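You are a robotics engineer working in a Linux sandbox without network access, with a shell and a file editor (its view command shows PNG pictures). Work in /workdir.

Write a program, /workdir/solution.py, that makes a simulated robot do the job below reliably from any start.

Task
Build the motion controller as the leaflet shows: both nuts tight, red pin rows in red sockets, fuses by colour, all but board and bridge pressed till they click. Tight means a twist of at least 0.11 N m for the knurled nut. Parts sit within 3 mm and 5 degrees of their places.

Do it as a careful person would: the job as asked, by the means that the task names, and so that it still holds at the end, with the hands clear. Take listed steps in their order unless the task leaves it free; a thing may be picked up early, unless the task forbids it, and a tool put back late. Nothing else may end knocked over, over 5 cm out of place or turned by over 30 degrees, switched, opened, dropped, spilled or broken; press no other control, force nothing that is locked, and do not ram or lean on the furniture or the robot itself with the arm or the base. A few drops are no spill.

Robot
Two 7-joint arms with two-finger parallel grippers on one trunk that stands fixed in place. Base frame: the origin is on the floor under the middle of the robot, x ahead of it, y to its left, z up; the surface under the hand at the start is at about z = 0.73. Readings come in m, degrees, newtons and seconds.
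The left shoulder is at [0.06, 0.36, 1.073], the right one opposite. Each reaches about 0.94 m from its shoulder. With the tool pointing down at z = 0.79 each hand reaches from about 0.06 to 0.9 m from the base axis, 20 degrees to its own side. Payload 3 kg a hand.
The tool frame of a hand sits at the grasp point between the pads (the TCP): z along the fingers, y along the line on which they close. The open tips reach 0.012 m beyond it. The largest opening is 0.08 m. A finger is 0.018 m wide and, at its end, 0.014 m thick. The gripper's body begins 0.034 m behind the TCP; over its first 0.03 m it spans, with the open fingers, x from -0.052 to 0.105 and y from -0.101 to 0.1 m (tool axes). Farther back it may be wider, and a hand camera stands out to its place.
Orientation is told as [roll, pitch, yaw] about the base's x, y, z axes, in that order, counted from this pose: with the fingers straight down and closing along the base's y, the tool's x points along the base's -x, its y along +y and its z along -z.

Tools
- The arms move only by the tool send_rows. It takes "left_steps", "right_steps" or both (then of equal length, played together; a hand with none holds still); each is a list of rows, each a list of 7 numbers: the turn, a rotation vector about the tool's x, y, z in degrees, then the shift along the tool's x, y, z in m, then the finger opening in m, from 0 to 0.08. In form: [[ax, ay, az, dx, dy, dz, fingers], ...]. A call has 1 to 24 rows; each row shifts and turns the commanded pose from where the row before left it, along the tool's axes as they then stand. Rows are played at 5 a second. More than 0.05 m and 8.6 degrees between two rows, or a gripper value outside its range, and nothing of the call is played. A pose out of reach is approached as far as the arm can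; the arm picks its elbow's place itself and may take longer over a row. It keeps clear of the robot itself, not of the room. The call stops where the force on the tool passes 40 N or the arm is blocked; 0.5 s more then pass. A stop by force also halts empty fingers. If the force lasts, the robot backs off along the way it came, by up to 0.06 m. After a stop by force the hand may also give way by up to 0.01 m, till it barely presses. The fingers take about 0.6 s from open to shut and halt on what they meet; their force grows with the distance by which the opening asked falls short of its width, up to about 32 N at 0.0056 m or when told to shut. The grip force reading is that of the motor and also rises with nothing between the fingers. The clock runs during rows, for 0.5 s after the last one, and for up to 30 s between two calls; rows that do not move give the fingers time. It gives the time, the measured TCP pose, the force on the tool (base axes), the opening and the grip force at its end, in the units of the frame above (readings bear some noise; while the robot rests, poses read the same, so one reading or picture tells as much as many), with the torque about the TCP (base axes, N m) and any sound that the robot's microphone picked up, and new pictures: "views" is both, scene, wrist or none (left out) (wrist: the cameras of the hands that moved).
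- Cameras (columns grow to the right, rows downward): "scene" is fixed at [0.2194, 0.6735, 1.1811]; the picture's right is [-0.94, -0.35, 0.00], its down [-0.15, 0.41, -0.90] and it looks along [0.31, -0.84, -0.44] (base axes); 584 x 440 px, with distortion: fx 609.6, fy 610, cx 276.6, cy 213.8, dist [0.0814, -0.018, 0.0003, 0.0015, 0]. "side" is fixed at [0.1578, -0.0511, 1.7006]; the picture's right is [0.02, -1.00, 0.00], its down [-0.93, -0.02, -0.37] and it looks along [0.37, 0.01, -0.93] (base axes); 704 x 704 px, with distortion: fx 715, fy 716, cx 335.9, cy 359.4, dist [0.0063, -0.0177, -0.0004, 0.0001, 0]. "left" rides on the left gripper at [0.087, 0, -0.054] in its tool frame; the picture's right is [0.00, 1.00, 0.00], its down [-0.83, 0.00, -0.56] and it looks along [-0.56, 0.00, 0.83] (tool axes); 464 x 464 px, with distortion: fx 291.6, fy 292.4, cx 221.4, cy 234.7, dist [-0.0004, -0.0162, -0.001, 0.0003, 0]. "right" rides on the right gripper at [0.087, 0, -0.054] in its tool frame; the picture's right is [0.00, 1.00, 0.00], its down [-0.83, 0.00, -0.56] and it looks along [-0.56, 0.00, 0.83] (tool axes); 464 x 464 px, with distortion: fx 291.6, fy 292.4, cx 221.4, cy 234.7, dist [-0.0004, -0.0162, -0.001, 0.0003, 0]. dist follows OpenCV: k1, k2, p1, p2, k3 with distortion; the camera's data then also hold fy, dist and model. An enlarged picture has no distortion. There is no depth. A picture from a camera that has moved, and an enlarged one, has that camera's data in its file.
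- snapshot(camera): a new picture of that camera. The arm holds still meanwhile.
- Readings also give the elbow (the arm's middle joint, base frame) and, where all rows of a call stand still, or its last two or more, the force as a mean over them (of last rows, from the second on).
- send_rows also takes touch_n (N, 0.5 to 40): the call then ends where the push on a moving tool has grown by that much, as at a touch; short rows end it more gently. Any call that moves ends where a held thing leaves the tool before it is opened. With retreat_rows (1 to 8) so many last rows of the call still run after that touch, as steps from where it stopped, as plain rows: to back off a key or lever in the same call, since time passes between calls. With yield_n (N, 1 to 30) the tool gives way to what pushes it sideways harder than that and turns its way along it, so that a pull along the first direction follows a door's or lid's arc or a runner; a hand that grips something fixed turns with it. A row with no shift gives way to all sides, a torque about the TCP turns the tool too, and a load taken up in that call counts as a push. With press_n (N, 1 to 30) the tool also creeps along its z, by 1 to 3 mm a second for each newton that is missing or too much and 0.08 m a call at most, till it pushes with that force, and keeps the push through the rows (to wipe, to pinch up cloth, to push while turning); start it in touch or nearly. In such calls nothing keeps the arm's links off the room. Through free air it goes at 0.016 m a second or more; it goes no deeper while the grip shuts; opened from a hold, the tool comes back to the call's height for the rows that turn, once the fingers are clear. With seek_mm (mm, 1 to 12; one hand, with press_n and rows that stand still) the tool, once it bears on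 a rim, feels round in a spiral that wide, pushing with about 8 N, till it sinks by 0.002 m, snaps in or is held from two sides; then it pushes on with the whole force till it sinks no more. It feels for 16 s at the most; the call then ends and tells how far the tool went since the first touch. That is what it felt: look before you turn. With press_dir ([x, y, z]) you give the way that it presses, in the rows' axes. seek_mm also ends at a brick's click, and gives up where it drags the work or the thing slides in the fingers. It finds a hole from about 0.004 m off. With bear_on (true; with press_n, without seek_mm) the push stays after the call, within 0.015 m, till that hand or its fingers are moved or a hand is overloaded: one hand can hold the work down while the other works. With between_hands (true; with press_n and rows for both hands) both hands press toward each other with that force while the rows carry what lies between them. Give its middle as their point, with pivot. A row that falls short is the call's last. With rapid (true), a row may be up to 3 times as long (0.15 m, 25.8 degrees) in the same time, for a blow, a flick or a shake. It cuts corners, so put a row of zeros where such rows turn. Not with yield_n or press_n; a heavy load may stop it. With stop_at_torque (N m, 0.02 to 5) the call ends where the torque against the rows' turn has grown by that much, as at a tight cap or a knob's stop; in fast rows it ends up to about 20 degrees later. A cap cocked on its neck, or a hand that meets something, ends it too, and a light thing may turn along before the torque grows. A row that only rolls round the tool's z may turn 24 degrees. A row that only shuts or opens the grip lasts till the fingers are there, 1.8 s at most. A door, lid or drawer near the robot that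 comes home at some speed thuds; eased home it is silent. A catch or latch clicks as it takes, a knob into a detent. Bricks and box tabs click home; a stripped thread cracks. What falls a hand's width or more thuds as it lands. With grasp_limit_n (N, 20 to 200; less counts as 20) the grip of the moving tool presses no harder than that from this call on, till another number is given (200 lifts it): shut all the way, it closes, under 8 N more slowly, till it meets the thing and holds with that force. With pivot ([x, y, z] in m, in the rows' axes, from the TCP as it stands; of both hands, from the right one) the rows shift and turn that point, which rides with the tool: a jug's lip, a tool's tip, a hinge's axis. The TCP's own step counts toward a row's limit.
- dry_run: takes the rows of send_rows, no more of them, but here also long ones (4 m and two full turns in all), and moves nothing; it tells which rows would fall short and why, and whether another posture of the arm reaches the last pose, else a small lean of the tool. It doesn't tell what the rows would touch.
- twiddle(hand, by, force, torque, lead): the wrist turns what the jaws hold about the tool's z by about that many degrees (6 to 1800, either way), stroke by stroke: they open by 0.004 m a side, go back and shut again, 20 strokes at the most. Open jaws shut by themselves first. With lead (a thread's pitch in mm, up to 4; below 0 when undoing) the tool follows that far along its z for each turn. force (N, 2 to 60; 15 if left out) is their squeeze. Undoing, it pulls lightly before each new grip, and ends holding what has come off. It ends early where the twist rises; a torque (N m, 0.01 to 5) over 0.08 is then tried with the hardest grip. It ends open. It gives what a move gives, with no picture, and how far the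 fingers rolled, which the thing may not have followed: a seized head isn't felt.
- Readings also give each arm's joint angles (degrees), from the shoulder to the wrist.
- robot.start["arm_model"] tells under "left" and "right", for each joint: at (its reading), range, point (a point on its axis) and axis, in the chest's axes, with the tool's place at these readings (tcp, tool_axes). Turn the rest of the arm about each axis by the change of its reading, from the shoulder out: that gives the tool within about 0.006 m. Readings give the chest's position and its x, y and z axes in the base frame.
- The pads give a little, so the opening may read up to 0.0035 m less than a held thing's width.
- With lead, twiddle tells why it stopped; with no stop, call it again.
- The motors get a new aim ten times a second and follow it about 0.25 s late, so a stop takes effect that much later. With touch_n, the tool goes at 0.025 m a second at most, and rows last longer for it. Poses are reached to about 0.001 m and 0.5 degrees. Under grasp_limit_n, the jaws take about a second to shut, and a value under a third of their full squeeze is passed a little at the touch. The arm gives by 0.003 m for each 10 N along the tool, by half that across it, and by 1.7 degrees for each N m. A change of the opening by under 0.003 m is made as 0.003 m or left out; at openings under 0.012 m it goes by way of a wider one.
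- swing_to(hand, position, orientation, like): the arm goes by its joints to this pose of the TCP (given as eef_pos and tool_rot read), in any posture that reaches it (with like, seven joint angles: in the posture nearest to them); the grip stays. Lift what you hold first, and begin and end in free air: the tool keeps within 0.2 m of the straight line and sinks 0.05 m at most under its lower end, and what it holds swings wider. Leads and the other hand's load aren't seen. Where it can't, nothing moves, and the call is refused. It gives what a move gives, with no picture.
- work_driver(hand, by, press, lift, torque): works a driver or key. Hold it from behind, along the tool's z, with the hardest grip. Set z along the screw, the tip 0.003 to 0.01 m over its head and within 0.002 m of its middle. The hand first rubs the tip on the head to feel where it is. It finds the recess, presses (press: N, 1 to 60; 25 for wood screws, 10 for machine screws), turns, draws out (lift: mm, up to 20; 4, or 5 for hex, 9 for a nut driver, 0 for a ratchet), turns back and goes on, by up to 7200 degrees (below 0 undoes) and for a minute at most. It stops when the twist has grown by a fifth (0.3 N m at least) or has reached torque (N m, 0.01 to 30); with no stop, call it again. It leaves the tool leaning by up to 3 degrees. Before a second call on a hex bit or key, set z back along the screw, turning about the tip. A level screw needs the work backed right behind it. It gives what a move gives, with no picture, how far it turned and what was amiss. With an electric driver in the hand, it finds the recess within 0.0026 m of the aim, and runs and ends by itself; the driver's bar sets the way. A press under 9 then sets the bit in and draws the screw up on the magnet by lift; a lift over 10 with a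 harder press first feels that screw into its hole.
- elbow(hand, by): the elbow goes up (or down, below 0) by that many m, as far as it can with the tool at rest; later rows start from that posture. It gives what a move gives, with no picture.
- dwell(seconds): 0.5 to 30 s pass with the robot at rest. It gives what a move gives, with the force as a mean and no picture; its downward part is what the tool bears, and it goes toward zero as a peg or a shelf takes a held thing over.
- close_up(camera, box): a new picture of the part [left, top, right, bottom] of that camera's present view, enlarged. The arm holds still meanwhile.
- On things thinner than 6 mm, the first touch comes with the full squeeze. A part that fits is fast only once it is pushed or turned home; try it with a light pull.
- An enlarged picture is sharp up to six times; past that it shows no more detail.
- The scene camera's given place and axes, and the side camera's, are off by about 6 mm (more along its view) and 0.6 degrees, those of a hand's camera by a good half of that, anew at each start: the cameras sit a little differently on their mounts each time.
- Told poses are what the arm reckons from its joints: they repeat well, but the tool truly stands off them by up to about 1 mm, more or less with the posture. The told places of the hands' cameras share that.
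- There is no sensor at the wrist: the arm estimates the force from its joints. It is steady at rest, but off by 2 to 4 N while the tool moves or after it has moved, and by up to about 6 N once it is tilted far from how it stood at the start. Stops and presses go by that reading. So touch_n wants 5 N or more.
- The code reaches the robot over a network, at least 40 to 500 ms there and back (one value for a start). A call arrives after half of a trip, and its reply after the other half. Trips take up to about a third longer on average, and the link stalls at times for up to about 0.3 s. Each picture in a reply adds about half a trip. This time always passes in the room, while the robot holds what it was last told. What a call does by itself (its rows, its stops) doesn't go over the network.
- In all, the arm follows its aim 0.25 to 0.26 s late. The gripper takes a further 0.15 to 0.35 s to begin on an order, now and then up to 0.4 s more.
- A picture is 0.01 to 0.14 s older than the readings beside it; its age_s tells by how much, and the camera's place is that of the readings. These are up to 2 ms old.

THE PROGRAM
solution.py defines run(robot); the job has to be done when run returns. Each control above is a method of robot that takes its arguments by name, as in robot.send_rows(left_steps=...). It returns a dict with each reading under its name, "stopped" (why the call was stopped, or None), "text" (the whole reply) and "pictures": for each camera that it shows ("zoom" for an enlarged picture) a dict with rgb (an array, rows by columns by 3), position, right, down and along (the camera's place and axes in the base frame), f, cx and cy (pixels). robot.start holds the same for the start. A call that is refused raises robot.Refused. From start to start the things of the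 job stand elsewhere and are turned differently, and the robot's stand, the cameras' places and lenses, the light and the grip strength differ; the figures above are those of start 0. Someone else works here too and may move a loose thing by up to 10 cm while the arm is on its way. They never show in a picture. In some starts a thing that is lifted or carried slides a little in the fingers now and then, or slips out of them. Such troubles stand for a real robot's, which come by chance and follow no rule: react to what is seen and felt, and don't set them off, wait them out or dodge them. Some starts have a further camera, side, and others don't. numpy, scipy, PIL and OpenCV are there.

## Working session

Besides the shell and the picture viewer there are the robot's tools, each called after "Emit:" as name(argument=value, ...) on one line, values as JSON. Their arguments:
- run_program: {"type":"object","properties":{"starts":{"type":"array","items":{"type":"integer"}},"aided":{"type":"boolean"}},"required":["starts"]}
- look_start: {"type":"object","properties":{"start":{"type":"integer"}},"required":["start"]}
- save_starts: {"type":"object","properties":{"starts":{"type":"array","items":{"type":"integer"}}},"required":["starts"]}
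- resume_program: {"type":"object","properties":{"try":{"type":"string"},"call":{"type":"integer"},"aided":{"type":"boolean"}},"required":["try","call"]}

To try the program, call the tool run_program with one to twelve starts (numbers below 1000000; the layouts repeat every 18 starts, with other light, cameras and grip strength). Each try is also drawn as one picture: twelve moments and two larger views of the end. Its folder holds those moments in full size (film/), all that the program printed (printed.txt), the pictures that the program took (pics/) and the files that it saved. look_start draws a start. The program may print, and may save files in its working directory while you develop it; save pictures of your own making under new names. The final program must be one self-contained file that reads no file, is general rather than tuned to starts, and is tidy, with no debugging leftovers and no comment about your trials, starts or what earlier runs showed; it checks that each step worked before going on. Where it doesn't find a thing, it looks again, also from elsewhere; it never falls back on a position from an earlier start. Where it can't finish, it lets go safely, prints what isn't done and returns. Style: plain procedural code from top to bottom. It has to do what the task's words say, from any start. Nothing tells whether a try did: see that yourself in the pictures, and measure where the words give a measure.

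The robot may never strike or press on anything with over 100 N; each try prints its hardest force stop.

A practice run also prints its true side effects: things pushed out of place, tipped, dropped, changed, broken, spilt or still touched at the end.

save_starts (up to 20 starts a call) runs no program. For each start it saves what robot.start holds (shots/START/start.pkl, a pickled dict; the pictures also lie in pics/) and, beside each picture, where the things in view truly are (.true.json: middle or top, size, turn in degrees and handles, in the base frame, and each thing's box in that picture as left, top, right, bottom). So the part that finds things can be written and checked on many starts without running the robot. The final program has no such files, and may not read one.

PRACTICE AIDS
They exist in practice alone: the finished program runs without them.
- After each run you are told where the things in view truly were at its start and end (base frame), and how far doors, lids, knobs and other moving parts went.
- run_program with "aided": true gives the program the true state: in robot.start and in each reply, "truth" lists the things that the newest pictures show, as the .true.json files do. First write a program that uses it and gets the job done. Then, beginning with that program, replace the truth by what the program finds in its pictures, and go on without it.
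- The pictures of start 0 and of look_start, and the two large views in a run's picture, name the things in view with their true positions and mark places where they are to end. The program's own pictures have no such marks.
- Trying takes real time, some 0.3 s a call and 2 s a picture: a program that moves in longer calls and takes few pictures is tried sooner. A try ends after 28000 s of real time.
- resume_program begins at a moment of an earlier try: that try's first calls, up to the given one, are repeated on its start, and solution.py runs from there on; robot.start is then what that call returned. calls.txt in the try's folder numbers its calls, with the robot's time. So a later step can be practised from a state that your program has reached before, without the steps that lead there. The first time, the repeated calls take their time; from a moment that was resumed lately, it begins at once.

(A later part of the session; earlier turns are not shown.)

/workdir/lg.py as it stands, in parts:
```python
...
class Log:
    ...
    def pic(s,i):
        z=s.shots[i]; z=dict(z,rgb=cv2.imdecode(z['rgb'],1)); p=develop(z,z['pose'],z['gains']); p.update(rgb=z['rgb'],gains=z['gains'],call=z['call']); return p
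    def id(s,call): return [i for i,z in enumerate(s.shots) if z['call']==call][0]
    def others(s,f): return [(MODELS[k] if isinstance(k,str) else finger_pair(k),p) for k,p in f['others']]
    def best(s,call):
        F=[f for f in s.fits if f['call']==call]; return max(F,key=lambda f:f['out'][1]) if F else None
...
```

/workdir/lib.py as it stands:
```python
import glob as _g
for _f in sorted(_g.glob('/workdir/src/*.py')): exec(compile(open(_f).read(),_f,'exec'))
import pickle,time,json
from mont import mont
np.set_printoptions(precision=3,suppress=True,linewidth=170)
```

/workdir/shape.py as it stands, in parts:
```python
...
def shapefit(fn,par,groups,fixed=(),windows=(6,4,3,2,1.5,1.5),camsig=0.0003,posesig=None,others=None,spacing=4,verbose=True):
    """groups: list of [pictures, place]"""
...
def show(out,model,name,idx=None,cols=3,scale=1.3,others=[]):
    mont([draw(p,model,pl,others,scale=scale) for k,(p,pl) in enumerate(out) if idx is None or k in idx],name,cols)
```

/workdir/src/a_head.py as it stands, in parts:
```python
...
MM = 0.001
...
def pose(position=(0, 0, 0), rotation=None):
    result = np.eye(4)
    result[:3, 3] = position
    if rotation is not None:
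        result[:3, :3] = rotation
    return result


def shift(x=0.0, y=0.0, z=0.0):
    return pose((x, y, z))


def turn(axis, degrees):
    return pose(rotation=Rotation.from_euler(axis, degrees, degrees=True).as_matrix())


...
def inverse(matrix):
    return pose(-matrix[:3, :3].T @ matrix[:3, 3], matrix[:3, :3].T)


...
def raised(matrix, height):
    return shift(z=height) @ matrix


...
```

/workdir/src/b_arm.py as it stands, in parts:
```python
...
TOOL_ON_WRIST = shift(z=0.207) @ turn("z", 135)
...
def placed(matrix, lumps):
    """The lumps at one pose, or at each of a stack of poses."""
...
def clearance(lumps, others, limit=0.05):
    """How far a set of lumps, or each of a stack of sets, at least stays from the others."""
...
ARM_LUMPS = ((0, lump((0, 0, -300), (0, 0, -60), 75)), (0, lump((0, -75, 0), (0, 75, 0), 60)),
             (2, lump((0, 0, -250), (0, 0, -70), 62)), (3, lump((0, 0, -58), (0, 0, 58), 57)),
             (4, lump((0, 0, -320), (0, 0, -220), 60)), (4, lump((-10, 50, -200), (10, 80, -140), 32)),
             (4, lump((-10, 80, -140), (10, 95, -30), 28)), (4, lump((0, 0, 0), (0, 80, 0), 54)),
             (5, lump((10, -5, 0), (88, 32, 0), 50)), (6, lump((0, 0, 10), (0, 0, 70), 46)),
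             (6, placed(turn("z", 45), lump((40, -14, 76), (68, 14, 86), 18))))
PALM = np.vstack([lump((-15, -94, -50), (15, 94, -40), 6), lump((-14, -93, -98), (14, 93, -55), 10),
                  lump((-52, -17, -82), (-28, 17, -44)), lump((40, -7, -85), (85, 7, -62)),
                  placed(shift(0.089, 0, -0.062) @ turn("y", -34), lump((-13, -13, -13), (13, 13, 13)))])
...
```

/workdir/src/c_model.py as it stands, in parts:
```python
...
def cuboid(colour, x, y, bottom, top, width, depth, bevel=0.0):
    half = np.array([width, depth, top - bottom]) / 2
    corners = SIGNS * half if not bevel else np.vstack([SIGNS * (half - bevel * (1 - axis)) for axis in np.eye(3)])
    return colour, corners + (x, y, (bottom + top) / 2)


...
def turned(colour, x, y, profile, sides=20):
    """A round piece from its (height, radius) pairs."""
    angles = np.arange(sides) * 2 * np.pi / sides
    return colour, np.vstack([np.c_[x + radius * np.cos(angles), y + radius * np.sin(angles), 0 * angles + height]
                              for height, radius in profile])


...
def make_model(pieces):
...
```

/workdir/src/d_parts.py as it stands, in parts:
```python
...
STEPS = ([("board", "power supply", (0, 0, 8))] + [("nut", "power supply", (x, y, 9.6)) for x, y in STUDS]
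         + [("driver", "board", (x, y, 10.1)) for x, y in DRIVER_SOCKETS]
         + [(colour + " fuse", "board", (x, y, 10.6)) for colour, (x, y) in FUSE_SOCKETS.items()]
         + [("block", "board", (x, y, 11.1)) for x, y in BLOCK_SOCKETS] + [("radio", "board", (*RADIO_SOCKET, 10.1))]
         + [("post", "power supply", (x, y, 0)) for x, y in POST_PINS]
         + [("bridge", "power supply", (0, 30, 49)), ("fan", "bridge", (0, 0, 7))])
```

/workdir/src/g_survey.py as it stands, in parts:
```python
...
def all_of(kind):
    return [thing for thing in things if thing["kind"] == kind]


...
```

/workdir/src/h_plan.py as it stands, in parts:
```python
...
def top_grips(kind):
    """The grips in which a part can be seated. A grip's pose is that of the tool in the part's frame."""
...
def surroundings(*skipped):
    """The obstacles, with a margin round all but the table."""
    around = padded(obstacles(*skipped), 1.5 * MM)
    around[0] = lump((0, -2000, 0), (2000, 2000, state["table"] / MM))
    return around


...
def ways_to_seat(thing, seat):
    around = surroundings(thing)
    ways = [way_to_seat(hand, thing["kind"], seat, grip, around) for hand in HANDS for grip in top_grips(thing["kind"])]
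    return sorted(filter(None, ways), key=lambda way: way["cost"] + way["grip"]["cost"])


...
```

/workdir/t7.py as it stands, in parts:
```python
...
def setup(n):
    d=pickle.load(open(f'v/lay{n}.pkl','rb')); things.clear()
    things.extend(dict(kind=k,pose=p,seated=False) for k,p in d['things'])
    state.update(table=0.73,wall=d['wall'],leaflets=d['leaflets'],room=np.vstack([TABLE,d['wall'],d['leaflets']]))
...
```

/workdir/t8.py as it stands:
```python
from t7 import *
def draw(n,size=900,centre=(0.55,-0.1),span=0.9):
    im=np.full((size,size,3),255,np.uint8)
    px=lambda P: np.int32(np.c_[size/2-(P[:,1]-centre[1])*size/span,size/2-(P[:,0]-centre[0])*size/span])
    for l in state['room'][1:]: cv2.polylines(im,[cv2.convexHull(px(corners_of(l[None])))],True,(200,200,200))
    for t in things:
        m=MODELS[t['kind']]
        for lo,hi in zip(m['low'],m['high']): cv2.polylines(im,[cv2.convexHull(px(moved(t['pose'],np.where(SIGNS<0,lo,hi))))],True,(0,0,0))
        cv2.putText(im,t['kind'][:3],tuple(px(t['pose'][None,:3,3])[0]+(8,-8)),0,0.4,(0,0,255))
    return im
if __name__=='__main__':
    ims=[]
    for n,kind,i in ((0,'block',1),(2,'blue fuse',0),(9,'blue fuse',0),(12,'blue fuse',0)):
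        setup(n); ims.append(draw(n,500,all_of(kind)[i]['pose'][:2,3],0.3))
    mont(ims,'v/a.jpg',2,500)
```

View /workdir/v/a.jpg

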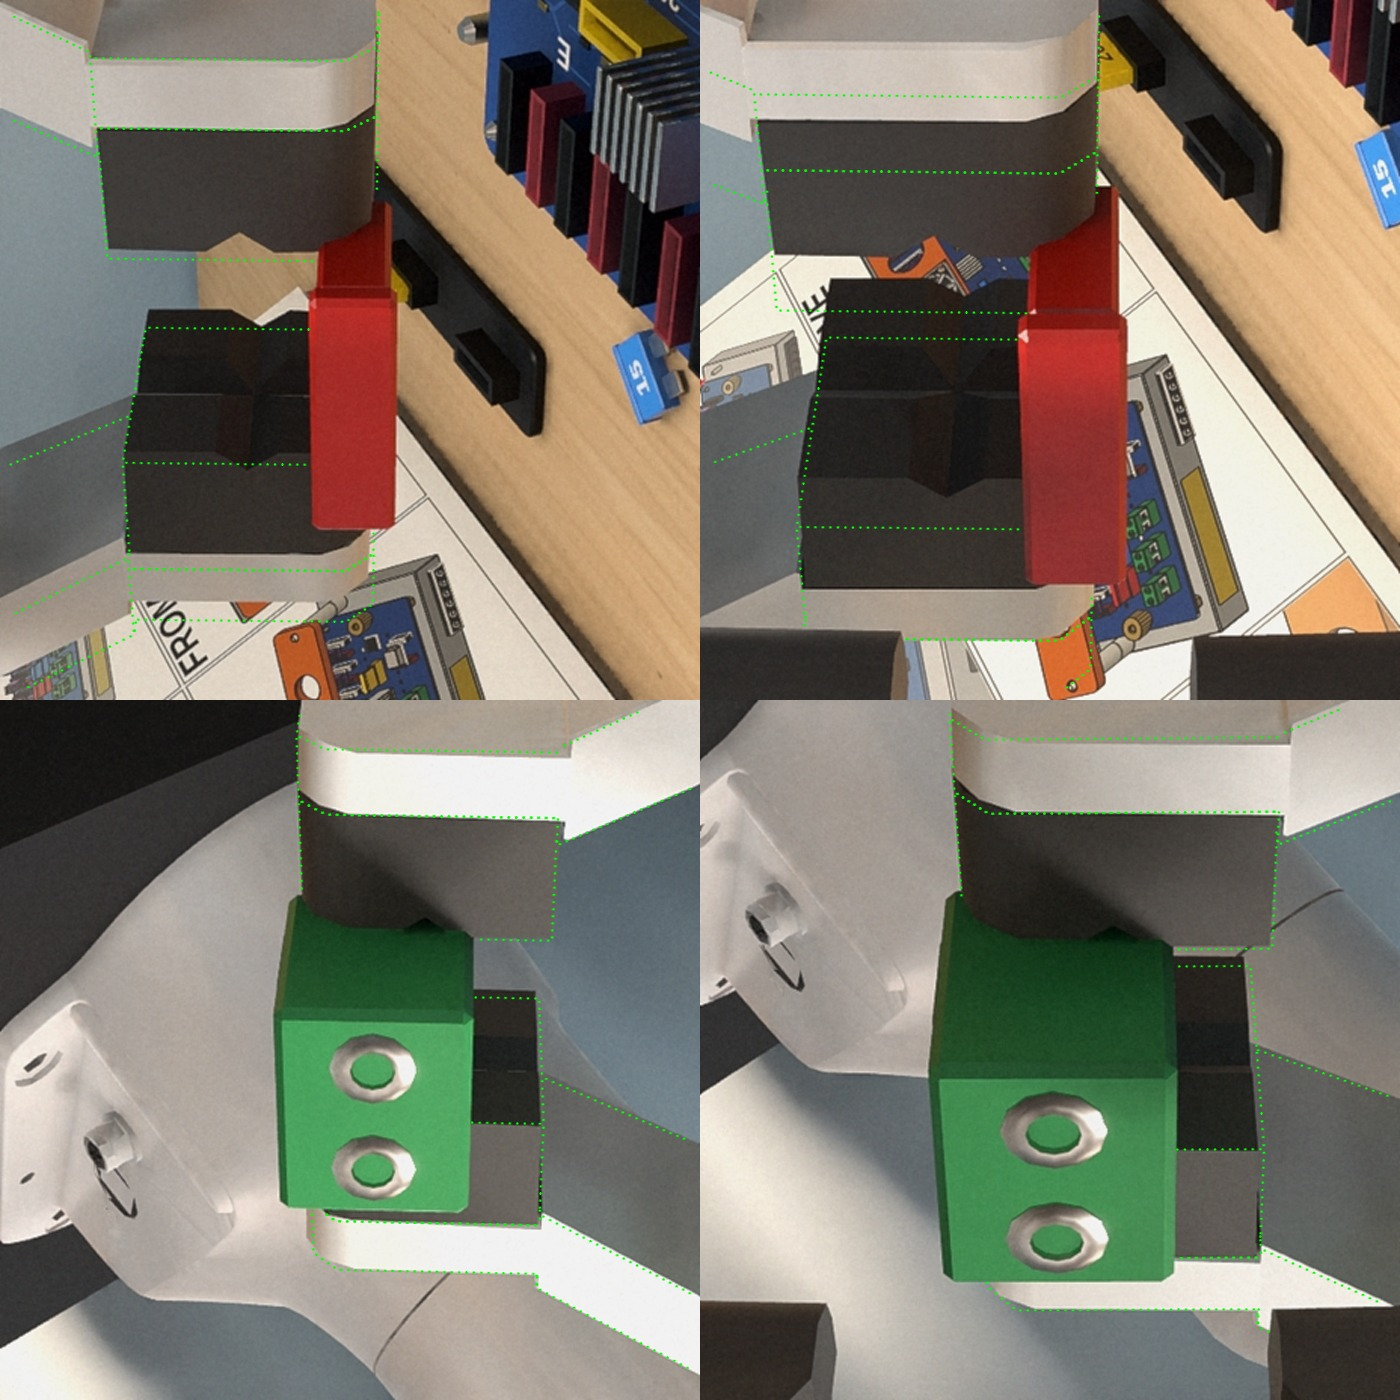

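```bash
cd /workdir && for r in 014 015 016 017 018; do echo == $r; grep -v measure_ runs/${r}_start0/printed.txt | cut -c1-420 | head -24; done; tail -30 runs/018_start0/solution.py; tail -12 runs/018_start0/calls.txt | cut -c1-200
```

```text
== 014
     off [-0.5 -1.   4.2] [  0.6   0.6 -99.6] F [-1.3 -0.2  1.3] T [ 0.11 -0.08  0.13] gap 0.0165
0 -96.6 0.16 [] []
1 -93.7 0.1 [] []
2 -90.6 0.2 [] []
3 -87.6 0.14 [] []
4 -84.5 0.07 [] []
5 -81.5 0.08 [] []
6 -78.4 0.14 [] []
7 -75.6 0.0 [] []
8 -67.8 0.13 [] []
9 -59.7 0.11 [] []
10 -51.2 0.03 [] []
11 -49.0 -0.11 ['right hand out of reach, approached as far as the arm can: row 1 (row 1: joint 7 at its end (1 is at the shoulder); short by 0.0 m and 6.0 degrees)'] []
12 -49.1 -0.08 ['right hand out of reach, approached as far as the arm can: row 1 (row 1: joint 7 at its end (1 is at the shoulder); short by 0.0 m and 4.0 degrees)'] []
13 -49.1 -0.07 ['right hand out of reach, approached as far as the arm can: row 1 (row 1: joint 7 at its end (1 is at the shoulder); short by 0.0 m and 4.0 degrees)'] []
== 015
Traceback (most recent call last):
  File "solution.py", line 1741, in run
    print('open',[step(a,'') for a in (0,8,8,8,8,-8,-8,-8,-8,0)]); print(state['reply']['text'])
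                  ~~~~^^^^^^
  File "solution.py", line 1737, in step
    r=R.send_rows(right_steps=[[0,0,a/n,0,0,0,op]]*n+[[0]*6+[op]]*4); settle(hand,r); return f"{delta(tool,told_pose(hand))[5]}:{reading(hand,'wrist_torque')[2]:.2f}"
                                    ~^~
ZeroDivisionError: division by zero
== 016
open ['-169.3:0.01', '-161.5:0.05', '-153.5:0.16', '-145.4:0.12', '-137.3:0.09', '-145.5:0.12', '-153.3:0.02', '-161.5:0.05', '-169.5:0.09', '-169.4:0.08']
time_s: 258.1
left_eef_pos: [0.42, 0.4002, 1.0497]
left_tool_rot: [0.0, 0.0, -0.1]
left_force: [-0.1, -0.8, 1.6]
left_mean force: [-0.15, -0.79, 1.58]
left_wrist_torque: [0.04, -0.09, -0.16]
left_finger_gap: 0.0801
left_grasp_force: 0.0
left_joint angles: [-2.2, -32.0, -4.0, 153.1, -2.5, 58.8, -4.4]
left_elbow: [-0.0379, 0.362, 1.385]
right_eef_pos: [0.5032, -0.051, 0.7949]
right_tool_rot: [0.2, 0.0, -10.6]
right_force: [-1.9, -0.5, -0.6]
right_mean force: [-1.88, -0.48, -0.66]
right_wrist_torque: [0.13, -0.32, 0.08]
right_finger_gap: 0.0275
right_grasp_force: 0.0
right_joint angles: [38.9, 27.2, -3.6, 128.3, 4.4, 24.5, 42.3]
right_elbow: [0.2329, -0.2271, 1.316]
right joints allow a turn about the tool's z of: [110.0, -290.0]
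chest position: [-0.0001, -0.0, 1.073]
chest axes: [[1.0, 0.0, 0.0], [0.0, 1.0, 0.0], [0.0, 0.0, 1.0]]
     off [ 1.9 -0.9  3.9] [   0.2    0.8 -169.4] F [-1.6 -1.2 -0.4] T [-0.06 -0.27  0.15] gap 0.0165
== 017
open ['-129.5:0.03', '-139.2:0.17']
     off [-0.1 -1.5  3.4] [   0.5    0.8 -139.6] F [-1.1 -2.2 -0.3] T [ 0.11 -0.18  0.14] gap 0.0165
31.8
shut ['-139.5:0.14', '-119.7:0.08', '-99.7:0.10', '-109.1:-0.02', '-119.1:0.10', '-139.6:0.07']
     off [-0.8 -1.5  3.6] [   0.4    1.  -140. ] F [ 1.5 -1.5 -0.8] T [ 0.26 -0.12  0.11] gap 0.0165
open ['-139.4:0.08']
== 018
driver right True 4.1
Traceback (most recent call last):
  File "solution.py", line 1751, in run
    thing, hand, tool, base, offset = fetch(*STEPS[i]); state['tool']=tool; checkpoint(f'over{i}')
                                      ~~~~~^^^^^^^^^^^
  File "solution.py", line 1737, in fetch
    if 'meeting' in plan: pass_over(plan['pick']['hand'], plan['taken'], plan['meeting'])
                          ~~~~~~~~~^^^^^^^^^^^^^^^^^^^^^^^^^^^^^^^^^^^^^^^^^^^^^^^^^^^^^^
  File "solution.py", line 1620, in pass_over
    raise Trouble(f"the {kind} is not in the hand")
<run_path>.Trouble: the driver is not in the hand
        plan = best_plan(kind, thing['pose'], E, around)
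        if plan is None:
            plan = moving_plan(thing, E, around); print(kind, 'moving', plan['pick']['hand'], plan['spot'][:3, 3])
            if pick(thing, plan['pick']): put_down(plan['spot'], plan['drop'])
            continue
        print(kind, plan['pick']['hand'], 'meeting' in plan, round(plan['cost'], 1))
        if pick(thing, plan['pick']): break
    if 'meeting' in plan: pass_over(plan['pick']['hand'], plan['taken'], plan['meeting'])
    hand = plan['ending']['hand']
    return thing, hand, bring_over(hand, base, offset, plan['ending']), base, offset
def report(hand, tool, what=''):
    print('   ', what, 'off', ((arms[hand]['at'][:3, 3] - tool[:3, 3]) / MM).round(1), delta(tool, arms[hand]['at'])[3:], 'F', reading(hand, 'force'), 'T', reading(hand, 'wrist_torque'), 'gap', reading(hand, 'finger_gap'))


def push(hand,tool,force,**k):
    arm = arms[hand]; down = (arm["at"][:3, :3].T @ (0, 0, -1)).tolist()
    settle(hand, state["robot"].send_rows(**{hand + "_steps": [[0.0] * 6 + [arm["opening"]]] * 8}, press_n=force, press_dir=down, **k)); report(hand,tool,f'press {force}')
def run(robot):
    restore(robot, '/workdir/runs/012_start0/cp_board.pkl')
    try:
      for i in (3,12,9):
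        thing, hand, tool, base, offset = fetch(*STEPS[i]); state['tool']=tool; checkpoint(f'over{i}')
        slide(hand, raised(tool, -0.002), step=0.002, touch_n=5); report(hand, tool)
        for force in (8,15,22,29):
            push(hand,tool,force)
        measure_held(hand)
        let_go(hand, SEAT_PLAY); slide(hand, raised(arms[hand]['at'], 0.02)); thing.update(pose=base['pose'] @ offset, seated=True)
        look_at(hand,outline(thing['kind'],thing['pose']),0.01)
        checkpoint(f'done{i}')
    finally: finish()
60 69.7 s swing_to
61 70.9 s send_rows
62 71.0 s close_up
63 72.6 s send_rows
64 72.7 s close_up
65 74.4 s send_rows
66 75.6 s send_rows
67 77.1 s send_rows
68 77.2 s close_up
69 78.5 s send_rows
70 82.2 s swing_to
71 82.3 s close_up
```

```bash
cd /workdir && cut -c1-330 runs/013_start0/printed.txt | head -50; tail -22 runs/013_start0/solution.py; cat runs/013_start0/calls.txt | tail -20;  grep -v measure_ runs/012_start0/printed.txt | cut -c1-300 | tail -22
```

```text
     off [0.  0.  4.6] [0. 0. 0.] F [-0.1 -0.1  0. ] T [ 0.   -0.1   0.16] gap 0.0257
  #82 twiddle fingers rolled: 1180.0 | strokes: 7
    97s real off [-1.7 -0.8  4.3] [  0.8  -0.2 -79.6] F [-0.3 -1.7 -1.8] T [ 0.12 -0.17  0.12] gap 0.0277
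  #84 twiddle fingers rolled: 900.0 | strokes: 6
    111s real off [ 0.3 -1.9  3.8] [  0.4   0.  -78.5] F [ 0.5  0.3 -0.8] T [ 0.03 -0.08  0.06] gap 0.0277
  #86 twiddle STOPPED: the twist at the wrist rose to the torque asked for
  #86 twiddle fingers rolled: 140.0 | strokes: 3 | stopped: the twist at the wrist rose to the torque asked for
    41s real off [-0.6 -2.1  4. ] [  0.5   0.4 -99.1] F [ 0.8 -0.2  0.4] T [ 0.14 -0.1   0.07] gap 0.0275
{'stopped': 'the twist at the wrist rose to the torque asked for', 'time_s': 237.9, 'fingers rolled': 140.0, 'strokes': 3, 'pictures': {}}
            plan = moving_plan(thing, E, around); print(kind, 'moving', plan['pick']['hand'], plan['spot'][:3, 3])
            if pick(thing, plan['pick']): put_down(plan['spot'], plan['drop'])
            continue
        print(kind, plan['pick']['hand'], 'meeting' in plan, round(plan['cost'], 1))
        if pick(thing, plan['pick']): break
    if 'meeting' in plan: pass_over(plan['pick']['hand'], plan['taken'], plan['meeting'])
    hand = plan['ending']['hand']
    return thing, hand, bring_over(hand, base, offset, plan['ending']), base, offset
def report(hand, tool, what=''):
    print('   ', what, 'off', ((arms[hand]['at'][:3, 3] - tool[:3, 3]) / MM).round(1), delta(tool, arms[hand]['at'])[3:], 'F', reading(hand, 'force'), 'T', reading(hand, 'wrist_torque'), 'gap', reading(hand, 'finger_gap'))


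def run(robot):
    restore(robot, '/workdir/runs/012_start0/cp_nut.pkl'); hand='right'; tool=state['tool']; thing=arms[hand]['thing']
    try:
        let_go(hand, PICK_PLAY); slide(hand, raised(tool, 0.0046)); report(hand, tool)
        for by in (1200,900,360):
            t=time.time()
            r=state['robot'].twiddle(hand=hand, by=by, force=15, lead=0.05, torque=0.2); settle(hand, r); report(hand, tool, f'{time.time()-t:.0f}s real')
            look_at(hand, outline('nut', thing['pose']), 0.02)
        print({k:v for k,v in r.items() if not k.startswith(('left','right','chest','text'))})
    finally: finish()
68 73.9 s close_up
69 75.1 s send_rows
70 76.6 s swing_to
71 76.7 s close_up
72 77.1 s close_up
73 77.3 s close_up
74 81.4 s send_rows
75 81.5 s close_up
76 81.9 s close_up
77 82.1 s close_up
78 83.3 s send_rows
79 85.0 s send_rows
80 86.3 s send_rows
81 87.2 s send_rows
82 150.8 s twiddle
83 150.9 s close_up
84 210.7 s twiddle
85 210.8 s close_up
86 237.9 s twiddle
87 238.0 s close_up
board right False 0.3
  #52 seat [ 0.1 -0.6 -0.1  0.   0.  -0.1] 0.56
  #55 seat [-0.1 -0.  -0.2 -0.   0.  -0. ] 0.66
  #57 send_rows STOPPED: stopped in row 9 (right hand): the force on the tool changed by as much as was asked; the commanded pose now lies on the row's line, as far along as the tool got
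     off [0.2 0.9 0.3] [-0.2 -0.2  0.2] F [-0.6 -1.1  2.6] T [-0.09  0.04  0.14] gap 0.0156
CHECKPOINT board call 59 time 65.3
nut right False 0.3
  #73 seat [-0.2  0.3  1.1 -0.2  0.1 -0.1] 0.80
  #77 seat [-0.6 -0.3  0.2 -0.   0.1  0. ] 0.81
  #79 send_rows STOPPED: stopped in row 6 (right hand): the force on the tool changed by as much as was asked; the commanded pose now lies on the row's line, as far along as the tool got
     off [-0.7  0.4  3.9] [ 0.2  0.2 -0.2] F [ 0.5 -0.8  1.6] T [ 0.14 -0.17  0.16] gap 0.0167
CHECKPOINT nut call 79 time 85.1
  #80 twiddle fingers rolled: 360.0 | strokes: 3
     off [-1.3 -2.   3.2] [ -0.4  -0.2 179.9] F [ 0.6 -1.8  0. ] T [0.12 0.01 0.09] gap 0.0279
  #82 twiddle fingers rolled: 360.0 | strokes: 4
     off [ 0.7 -0.2  2.4] [   0.2   -0.3 -179.1] F [-0.2 -0.9  0.3] T [ 0.05 -0.19  0.14] gap 0.0282
  #84 twiddle fingers rolled: 360.0 | strokes: 4
     off [2.7 0.7 3.1] [   0.5   -1.1 -179.2] F [-0.4 -0.2 -1.2] T [-0.03 -0.3   0.05] gap 0.048
```

```bash
cd /workdir && export OMP_NUM_THREADS=1 OPENBLAS_NUM_THREADS=1 && cat > t11.py <<'E'
from t7 import *
for n in range(18):
    setup(n); S=all_of('power supply')[0]; B=all_of('board')[0]; B.update(pose=S['pose']@shift(z=0.008),seated=True)
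    line=f'{n}: psu {S["pose"][:2,3].round(2)}'
    for kind,base,at in STEPS[1:3]:
        seat=S['pose']@pose(np.array(at)*MM); th=all_of('nut')[0]; around=surroundings(*all_of('nut'))
        g=top_grips('nut')[0]
        tools=np.array([raised(seat,0.0041)@turn('z',a)@g['pose'] for a in range(0,360,15)])
        c=clearance(placed(tools,np.vstack([PALM,placed(inverse(TOOL_ON_WRIST),ARM_LUMPS[-1][1])])),around[1:],0.05)
        E=ways_to_seat(th,raised(seat,0.004))
        line+=f' | min {c.min()*1000:.0f} free {(c>0.005).sum()*15} '+' '.join(f"{e['hand'][0]}{e['cost']:.1f} q7={e['angles'][6]:.0f}" for e in E)
    print(line)
E
python3 t11.py
```

```text
Traceback (most recent call last):
  File "/workdir/t11.py", line 6, in <module>
    seat=S['pose']@pose(np.array(at)*MM); th=all_of('nut')[0]; around=surroundings(*all_of('nut'))
                                                                      ~~~~~~~~~~~~^^^^^^^^^^^^^^^^
  File "/workdir/src/h_plan.py", line 90, in surroundings
    around = padded(obstacles(*skipped), 1.5 * MM)
                    ~~~~~~~~~^^^^^^^^^^
  File "/workdir/src/e_motion.py", line 91, in obstacles
    skipped += tuple(arm["thing"] for arm in arms.values())
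               ~~~~~^^^^^^^^^^^^^^^^^^^^^^^^^^^^^^^^^^^^^^^
  File "/workdir/src/e_motion.py", line 91, in <genexpr>
    skipped += tuple(arm["thing"] for arm in arms.values())
                     ~~~^^^^^^^^^
KeyError: 'thing'
```

```bash
cd /workdir && export OMP_NUM_THREADS=1 OPENBLAS_NUM_THREADS=1 && sed -i 's/^    things.extend(dict(kind=k,pose=p,seated=False) for k,p in d\[.things.\])/&; [a.update(thing=None) for a in arms.values()]/' t7.py && python3 t11.py
```

```text
0: psu [ 0.51 -0.13] | min 33 free 360 r0.1 q7=-23 l0.2 q7=16 | min 33 free 360 r0.0 q7=5 l0.3 q7=-6
1: psu [ 0.51 -0.19] | min 33 free 360 r0.1 q7=-31 l0.3 q7=23 | min 33 free 360 r0.0 q7=8 l0.4 q7=1
2: psu [ 0.52 -0.09] | min 33 free 360 r0.2 q7=43 l0.3 q7=-61 | min 33 free 360 r0.1 q7=-7 l0.2 q7=-4
3: psu [ 0.57 -0.14] | min 33 free 360 r0.2 q7=63 l0.4 q7=-69 | min 33 free 360 r0.1 q7=7 l0.5 q7=-4
4: psu [ 0.49 -0.13] | min 33 free 360 r0.3 q7=-78 l0.4 q7=64 | min 33 free 360 r0.1 q7=-1 l0.2 q7=-7
5: psu [ 0.46 -0.12] | min 33 free 360 r0.1 q7=-12 l0.2 q7=14 | min 33 free 360 r0.1 q7=-2 l0.3 q7=-3
6: psu [ 0.56 -0.25] | min 33 free 360 r0.1 q7=-53 | min 33 free 360 r0.1 q7=-5 l0.3 q7=-12
7: psu [ 0.5  -0.19] | min 33 free 360 r0.1 q7=-28 l0.2 q7=21 | min 33 free 360 r0.0 q7=-5 l0.4 q7=-2
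8: psu [ 0.55 -0.12] | min 33 free 360 r0.1 q7=-25 l0.2 q7=17 | min 33 free 360 r0.1 q7=2 l0.3 q7=-6
9: psu [ 0.59 -0.18] | min 33 free 360 r0.1 q7=35 l0.4 q7=-48 | min 33 free 360 r0.1 q7=-13
10: psu [ 0.74 -0.13] | min 33 free 360 r0.2 q7=-35 l0.3 q7=4 | min 33 free 360 r0.1 q7=-1
11: psu [ 0.49 -0.1 ] | min 33 free 360 r0.3 q7=67 l0.3 q7=-59 | min 27 free 360 r0.1 q7=-5 l0.2 q7=3
12: psu [ 0.46 -0.14] | min 33 free 360 r0.1 q7=-20 l0.2 q7=24 | min 33 free 360 r0.1 q7=2 l0.3 q7=5
13: psu [ 0.7  -0.14] | min 33 free 360 r0.2 q7=-47 l0.2 q7=24 | min 33 free 360 r0.1 q7=-2
14: psu [ 0.54 -0.14] | min 33 free 360 r0.1 q7=-50 l0.4 q7=30 | min 33 free 360 r0.1 q7=-1 l0.2 q7=-6
15: psu [ 0.54 -0.13] | min 33 free 360 r0.1 q7=-41 l0.4 q7=22 | min 33 free 360 r0.1 q7=4 l0.2 q7=-15
16: psu [ 0.59 -0.18] | min 33 free 360 r0.1 q7=-29 l0.2 q7=14 | min 33 free 360 r0.0 q7=-6
17: psu [ 0.51 -0.12] | min 33 free 360 r0.1 q7=-17 l0.2 q7=10 | min 33 free 360 r0.0 q7=-4 l0.3 q7=-8
```

```bash
cd /workdir && cat v/p1.txt v/p2.txt | sort -n; export OMP_NUM_THREADS=1 OPENBLAS_NUM_THREADS=1; python3 t8.py
```

```text
0: boa:R0 nut:R1 nut:R1 dri:R>4 dri:R>5 dri:L>4 dri:R>4 dri:R>3 dri:L>3 red:R>6 blu:mrL>6 yel:NOPLAN0 blo:L>4 blo:NOPLAN0 blo:L>5 rad:L3 pos:L1 pos:R1 bri:R1 fan:R1 28s
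1: boa:R0 nut:L2 nut:R1 dri:R>4 dri:L>4 dri:R>5 dri:L>4 dri:R>3 dri:R>3 red:R>6 blu:earlymrR>6 yel:NOPLAN0 blo:L>4 blo:mrL>3 blo:L>8 rad:R6l33 pos:L1 pos:R0 bri:R0 fan:L4l15 26s
2: boa:L1 nut:R1 nut:R1 dri:L>4 dri:L>4 dri:L>4 dri:L>4 dri:L>3 dri:L>3 red:mrR>6 blu:NOPLAN0 yel:R>7 blo:R>4 blo:mrR>3 blo:R>4 rad:mrL1 pos:R0 pos:R0 bri:L1 fan:R3 28s
3: boa:R1 nut:R1 nut:R1 dri:L>4 dri:L>4 dri:L>4 dri:L>5 dri:L>3 dri:L>3 red:mrL>6 blu:R>6 yel:R>8 blo:R>6 blo:mlR>3(5s) blo:R>6 rad:L3 pos:R0 pos:R0 bri:L1 fan:R2 30s
4: boa:R1 nut:R1 nut:R1 dri:L>3 dri:R>4 dri:L>5 dri:L>4 dri:L>3 dri:R>4 red:mrL>6 blu:mrL>6 yel:NOPLAN0 blo:R>5 blo:R>7 blo:R>7 rad:R2 pos:L1 pos:L1 bri:L1 fan:R2 24s
5: boa:L1 nut:L1 nut:R1 dri:mrR>3 dri:mlR>3 dri:R>4 dri:R>4 dri:L>3 dri:R>3 red:mrL>6 blu:R>6 yel:R>6 blo:mrL>3 blo:mrL>3 blo:L>5 rad:mrL1 pos:R0 pos:R0 bri:R1 fan:L2 36s
6: boa:R1 nut:R1 nut:R1 dri:L>4 dri:L>4 dri:L>4 dri:L>4 dri:L>3 dri:L>3 red:R>9l15 blu:mrL>5 yel:mrL>5 blo:R>7l30 blo:mrL>3 blo:R>8l30 rad:R1 pos:R4l30 pos:R2l15 bri:R1 fan:R2 26s
7: boa:L1 nut:earlymrR1 nut:R1 dri:mlR>3(5s) dri:R>3 dri:L>4 dri:R>4 dri:R>3 dri:R>3 red:mrR>6 blu:mrL>6 yel:NOPLAN0 blo:mrL>3 blo:R>4 blo:L>4 rad:R1 pos:R1 pos:R1 bri:R1 fan:R2 33s
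8: boa:L0 nut:R1 nut:R1 dri:L>4 dri:R>8 dri:R>4 dri:L>5 dri:R>3 dri:R>3 red:R>6 blu:mrR>6 yel:mrL>6 blo:R>6 blo:mrL>3 blo:mrL>4 rad:R1 pos:L1 pos:R0 bri:R1 fan:R2 36s
9: boa:L1 nut:R1 nut:R2 dri:mrL>3 dri:L>3 dri:L>4 dri:L>4 dri:L>3 dri:L>3 red:mrL>6 blu:NOPLAN0 yel:R>6 blo:R>4 blo:R>4 blo:mlR>3 rad:R2 pos:R0 pos:R0 bri:R0 fan:R1 25s
10: boa:L3l18 nut:R1 nut:R1 dri:L>4 dri:L>3 dri:L>5 dri:L>4 dri:L>3 dri:L>4 red:R>7 blu:mrL>6 yel:R>9l30 blo:R>4 blo:mrL>4 blo:mrL>5 rad:R1 pos:R0 pos:R0 bri:R0 fan:R1 23s
11: boa:R1 nut:L2 nut:R1 dri:L>3 dri:R>4 dri:R>5 dri:R>4 dri:R>3 dri:L>3 red:mrL>6 blu:mrL>6 yel:mrL>6 blo:mrL>3(6s) blo:R>5 blo:L>8 rad:L4l18 pos:L1 pos:L2 bri:L1 fan:R2 37s
12: boa:R0 nut:R1 nut:R3 dri:R>3 dri:L>3 dri:L>5 dri:R>5 dri:R>4 dri:R>3 red:R>6 blu:NOPLAN0 yel:mrL>6 blo:R>4 blo:mrL>4 blo:mrL>4(5s) rad:mrR1 pos:L1 pos:L1 bri:L2 fan:R1 33s
13: boa:R0 nut:R1 nut:R1 dri:L>3 dri:L>4 dri:L>4 dri:L>4 dri:L>4 dri:L>4 red:mrR>6 blu:earlymrL>6 yel:R>7l15 blo:R>5 blo:mrL>4 blo:mrL>4 rad:R1 pos:R0 pos:R0 bri:R1 fan:R1 28s
14: boa:L1 nut:R1 nut:R1 dri:L>3 dri:L>3 dri:mrL>4 dri:R>6 dri:mlL>3 dri:L>3 red:R>6 blu:mrL>6 yel:NOPLAN0 blo:R>3 blo:mrR>3 blo:R>5 rad:L2 pos:R1 pos:L1 bri:R1 fan:R2 29s
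15: boa:R1 nut:R1 nut:R1 dri:mrL>4(6s) dri:L>3 dri:L>4 dri:R>5 dri:L>3 dri:L>3 red:mrL>6 blu:R>6 yel:mrL>6 blo:mrR>3 blo:L>4 blo:mrL>3 rad:R1 pos:R0 pos:R0 bri:R1 fan:R1 35s
16: boa:R0 nut:R1 nut:R1 dri:R>5 dri:L>4 dri:R>4 dri:L>4 dri:L>3 dri:L>3 red:mrR>6 blu:mrL>5 yel:R>6 blo:R>7 blo:R>5 blo:R>8 rad:R1 pos:R1 pos:R0 bri:R1 fan:mrR1 23s
17: boa:R0 nut:R1 nut:R1 dri:R>3 dri:R>7 dri:L>4 dri:L>4 dri:R>5 dri:L>3 red:R>6 blu:earlymrL>6 yel:NOPLAN0 blo:R>5 blo:mrL>3 blo:R>8 rad:R1 pos:L1 pos:L1 bri:R1 fan:R3l15 28s
```

View /workdir/v/a.jpg

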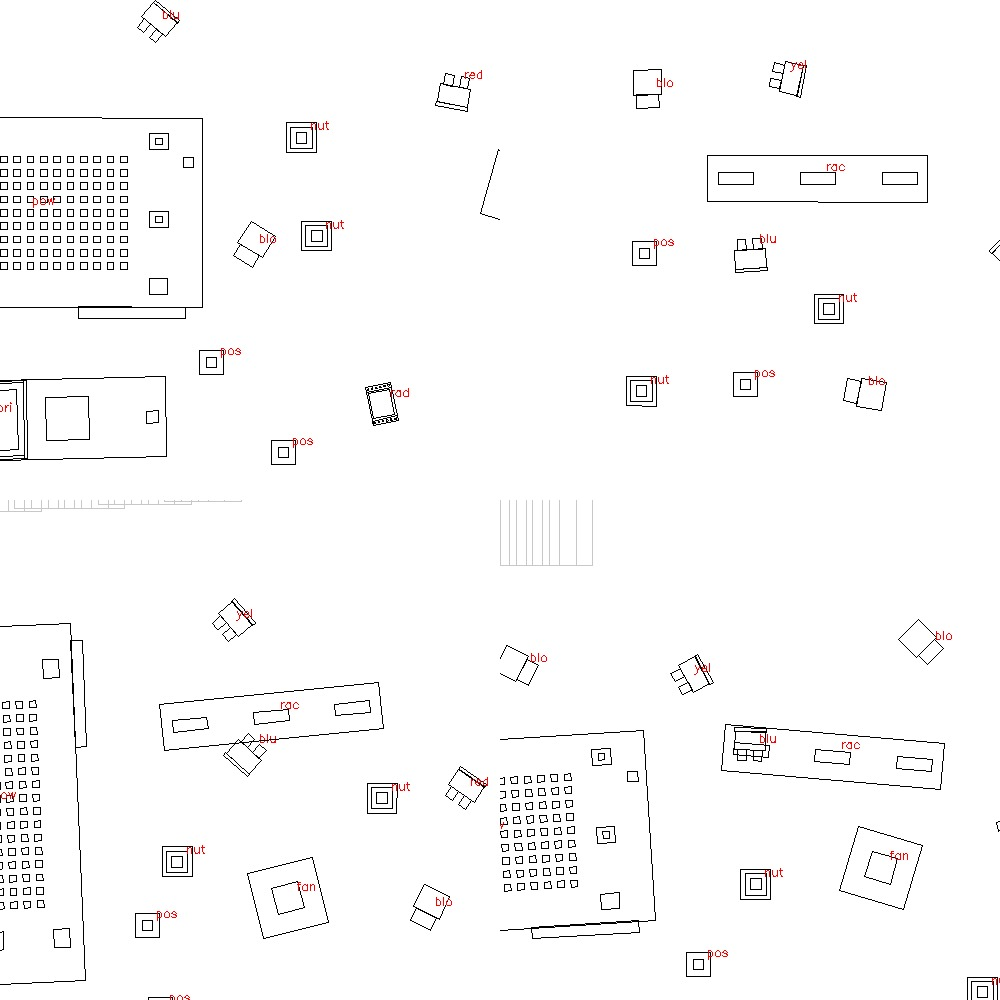

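```bash
cd /workdir && export OMP_NUM_THREADS=1 OPENBLAS_NUM_THREADS=1 && cat > t10.py <<'E'
from shape import *
L=Log('020')
def fn(w,d,h,bv,pw,pd,ph,rx,ry,rr,rh):
    return [cuboid("green",0,0,0,h,w,d,bv),cuboid("green",0,0,-ph,0,pw,pd,0.5)]+[turned("any",s*rx,ry,((h-0.2,rr),(h+rh,rr)),16) for s in (-1,1)]
par=dict(w=17,d=13,h=15,bv=0.64,pw=13.55,pd=6.7,ph=8,rx=4.2,ry=0,rr=2.8,rh=0.3)
groups=[]
for calls in ((148,150),(160,162)):
    f=L.best(calls[-1]); groups.append([[L.pic(L.id(c)) for c in calls],f['out'][0]])
oth=L.others(L.best(162))[1:2]+L.others(L.best(162))[:1]
par,places,out=shapefit(fn,par,groups,fixed=('bv','w'),others=[])
show(out,make_model(fn(**par)),'v/a.jpg',cols=2,scale=1.2)
E
python3 t10.py
```

```text
median resid 0.15 inl 0.7967869199170066
d=13.02(0.04), h=15.01(0.07), pw=13.66(0.04), pd=6.88(0.26), ph=7.86(0.12), rx=4.17(0.05), ry=-0.02(0.02), rr=2.83(0.02), rh=0.10(0.10)
[ 668.457 -122.025  736.897] [ 89.656   0.127 108.26 ]
[459.687 -81.778 940.034] [  46.524  -25.381 -179.971]
cams [[-0.3, -0.1, -0.2], [0.3, 0.1, 0.2], [0.1, -0.1, -0.2], [-0.1, 0.1, 0.2]]
```

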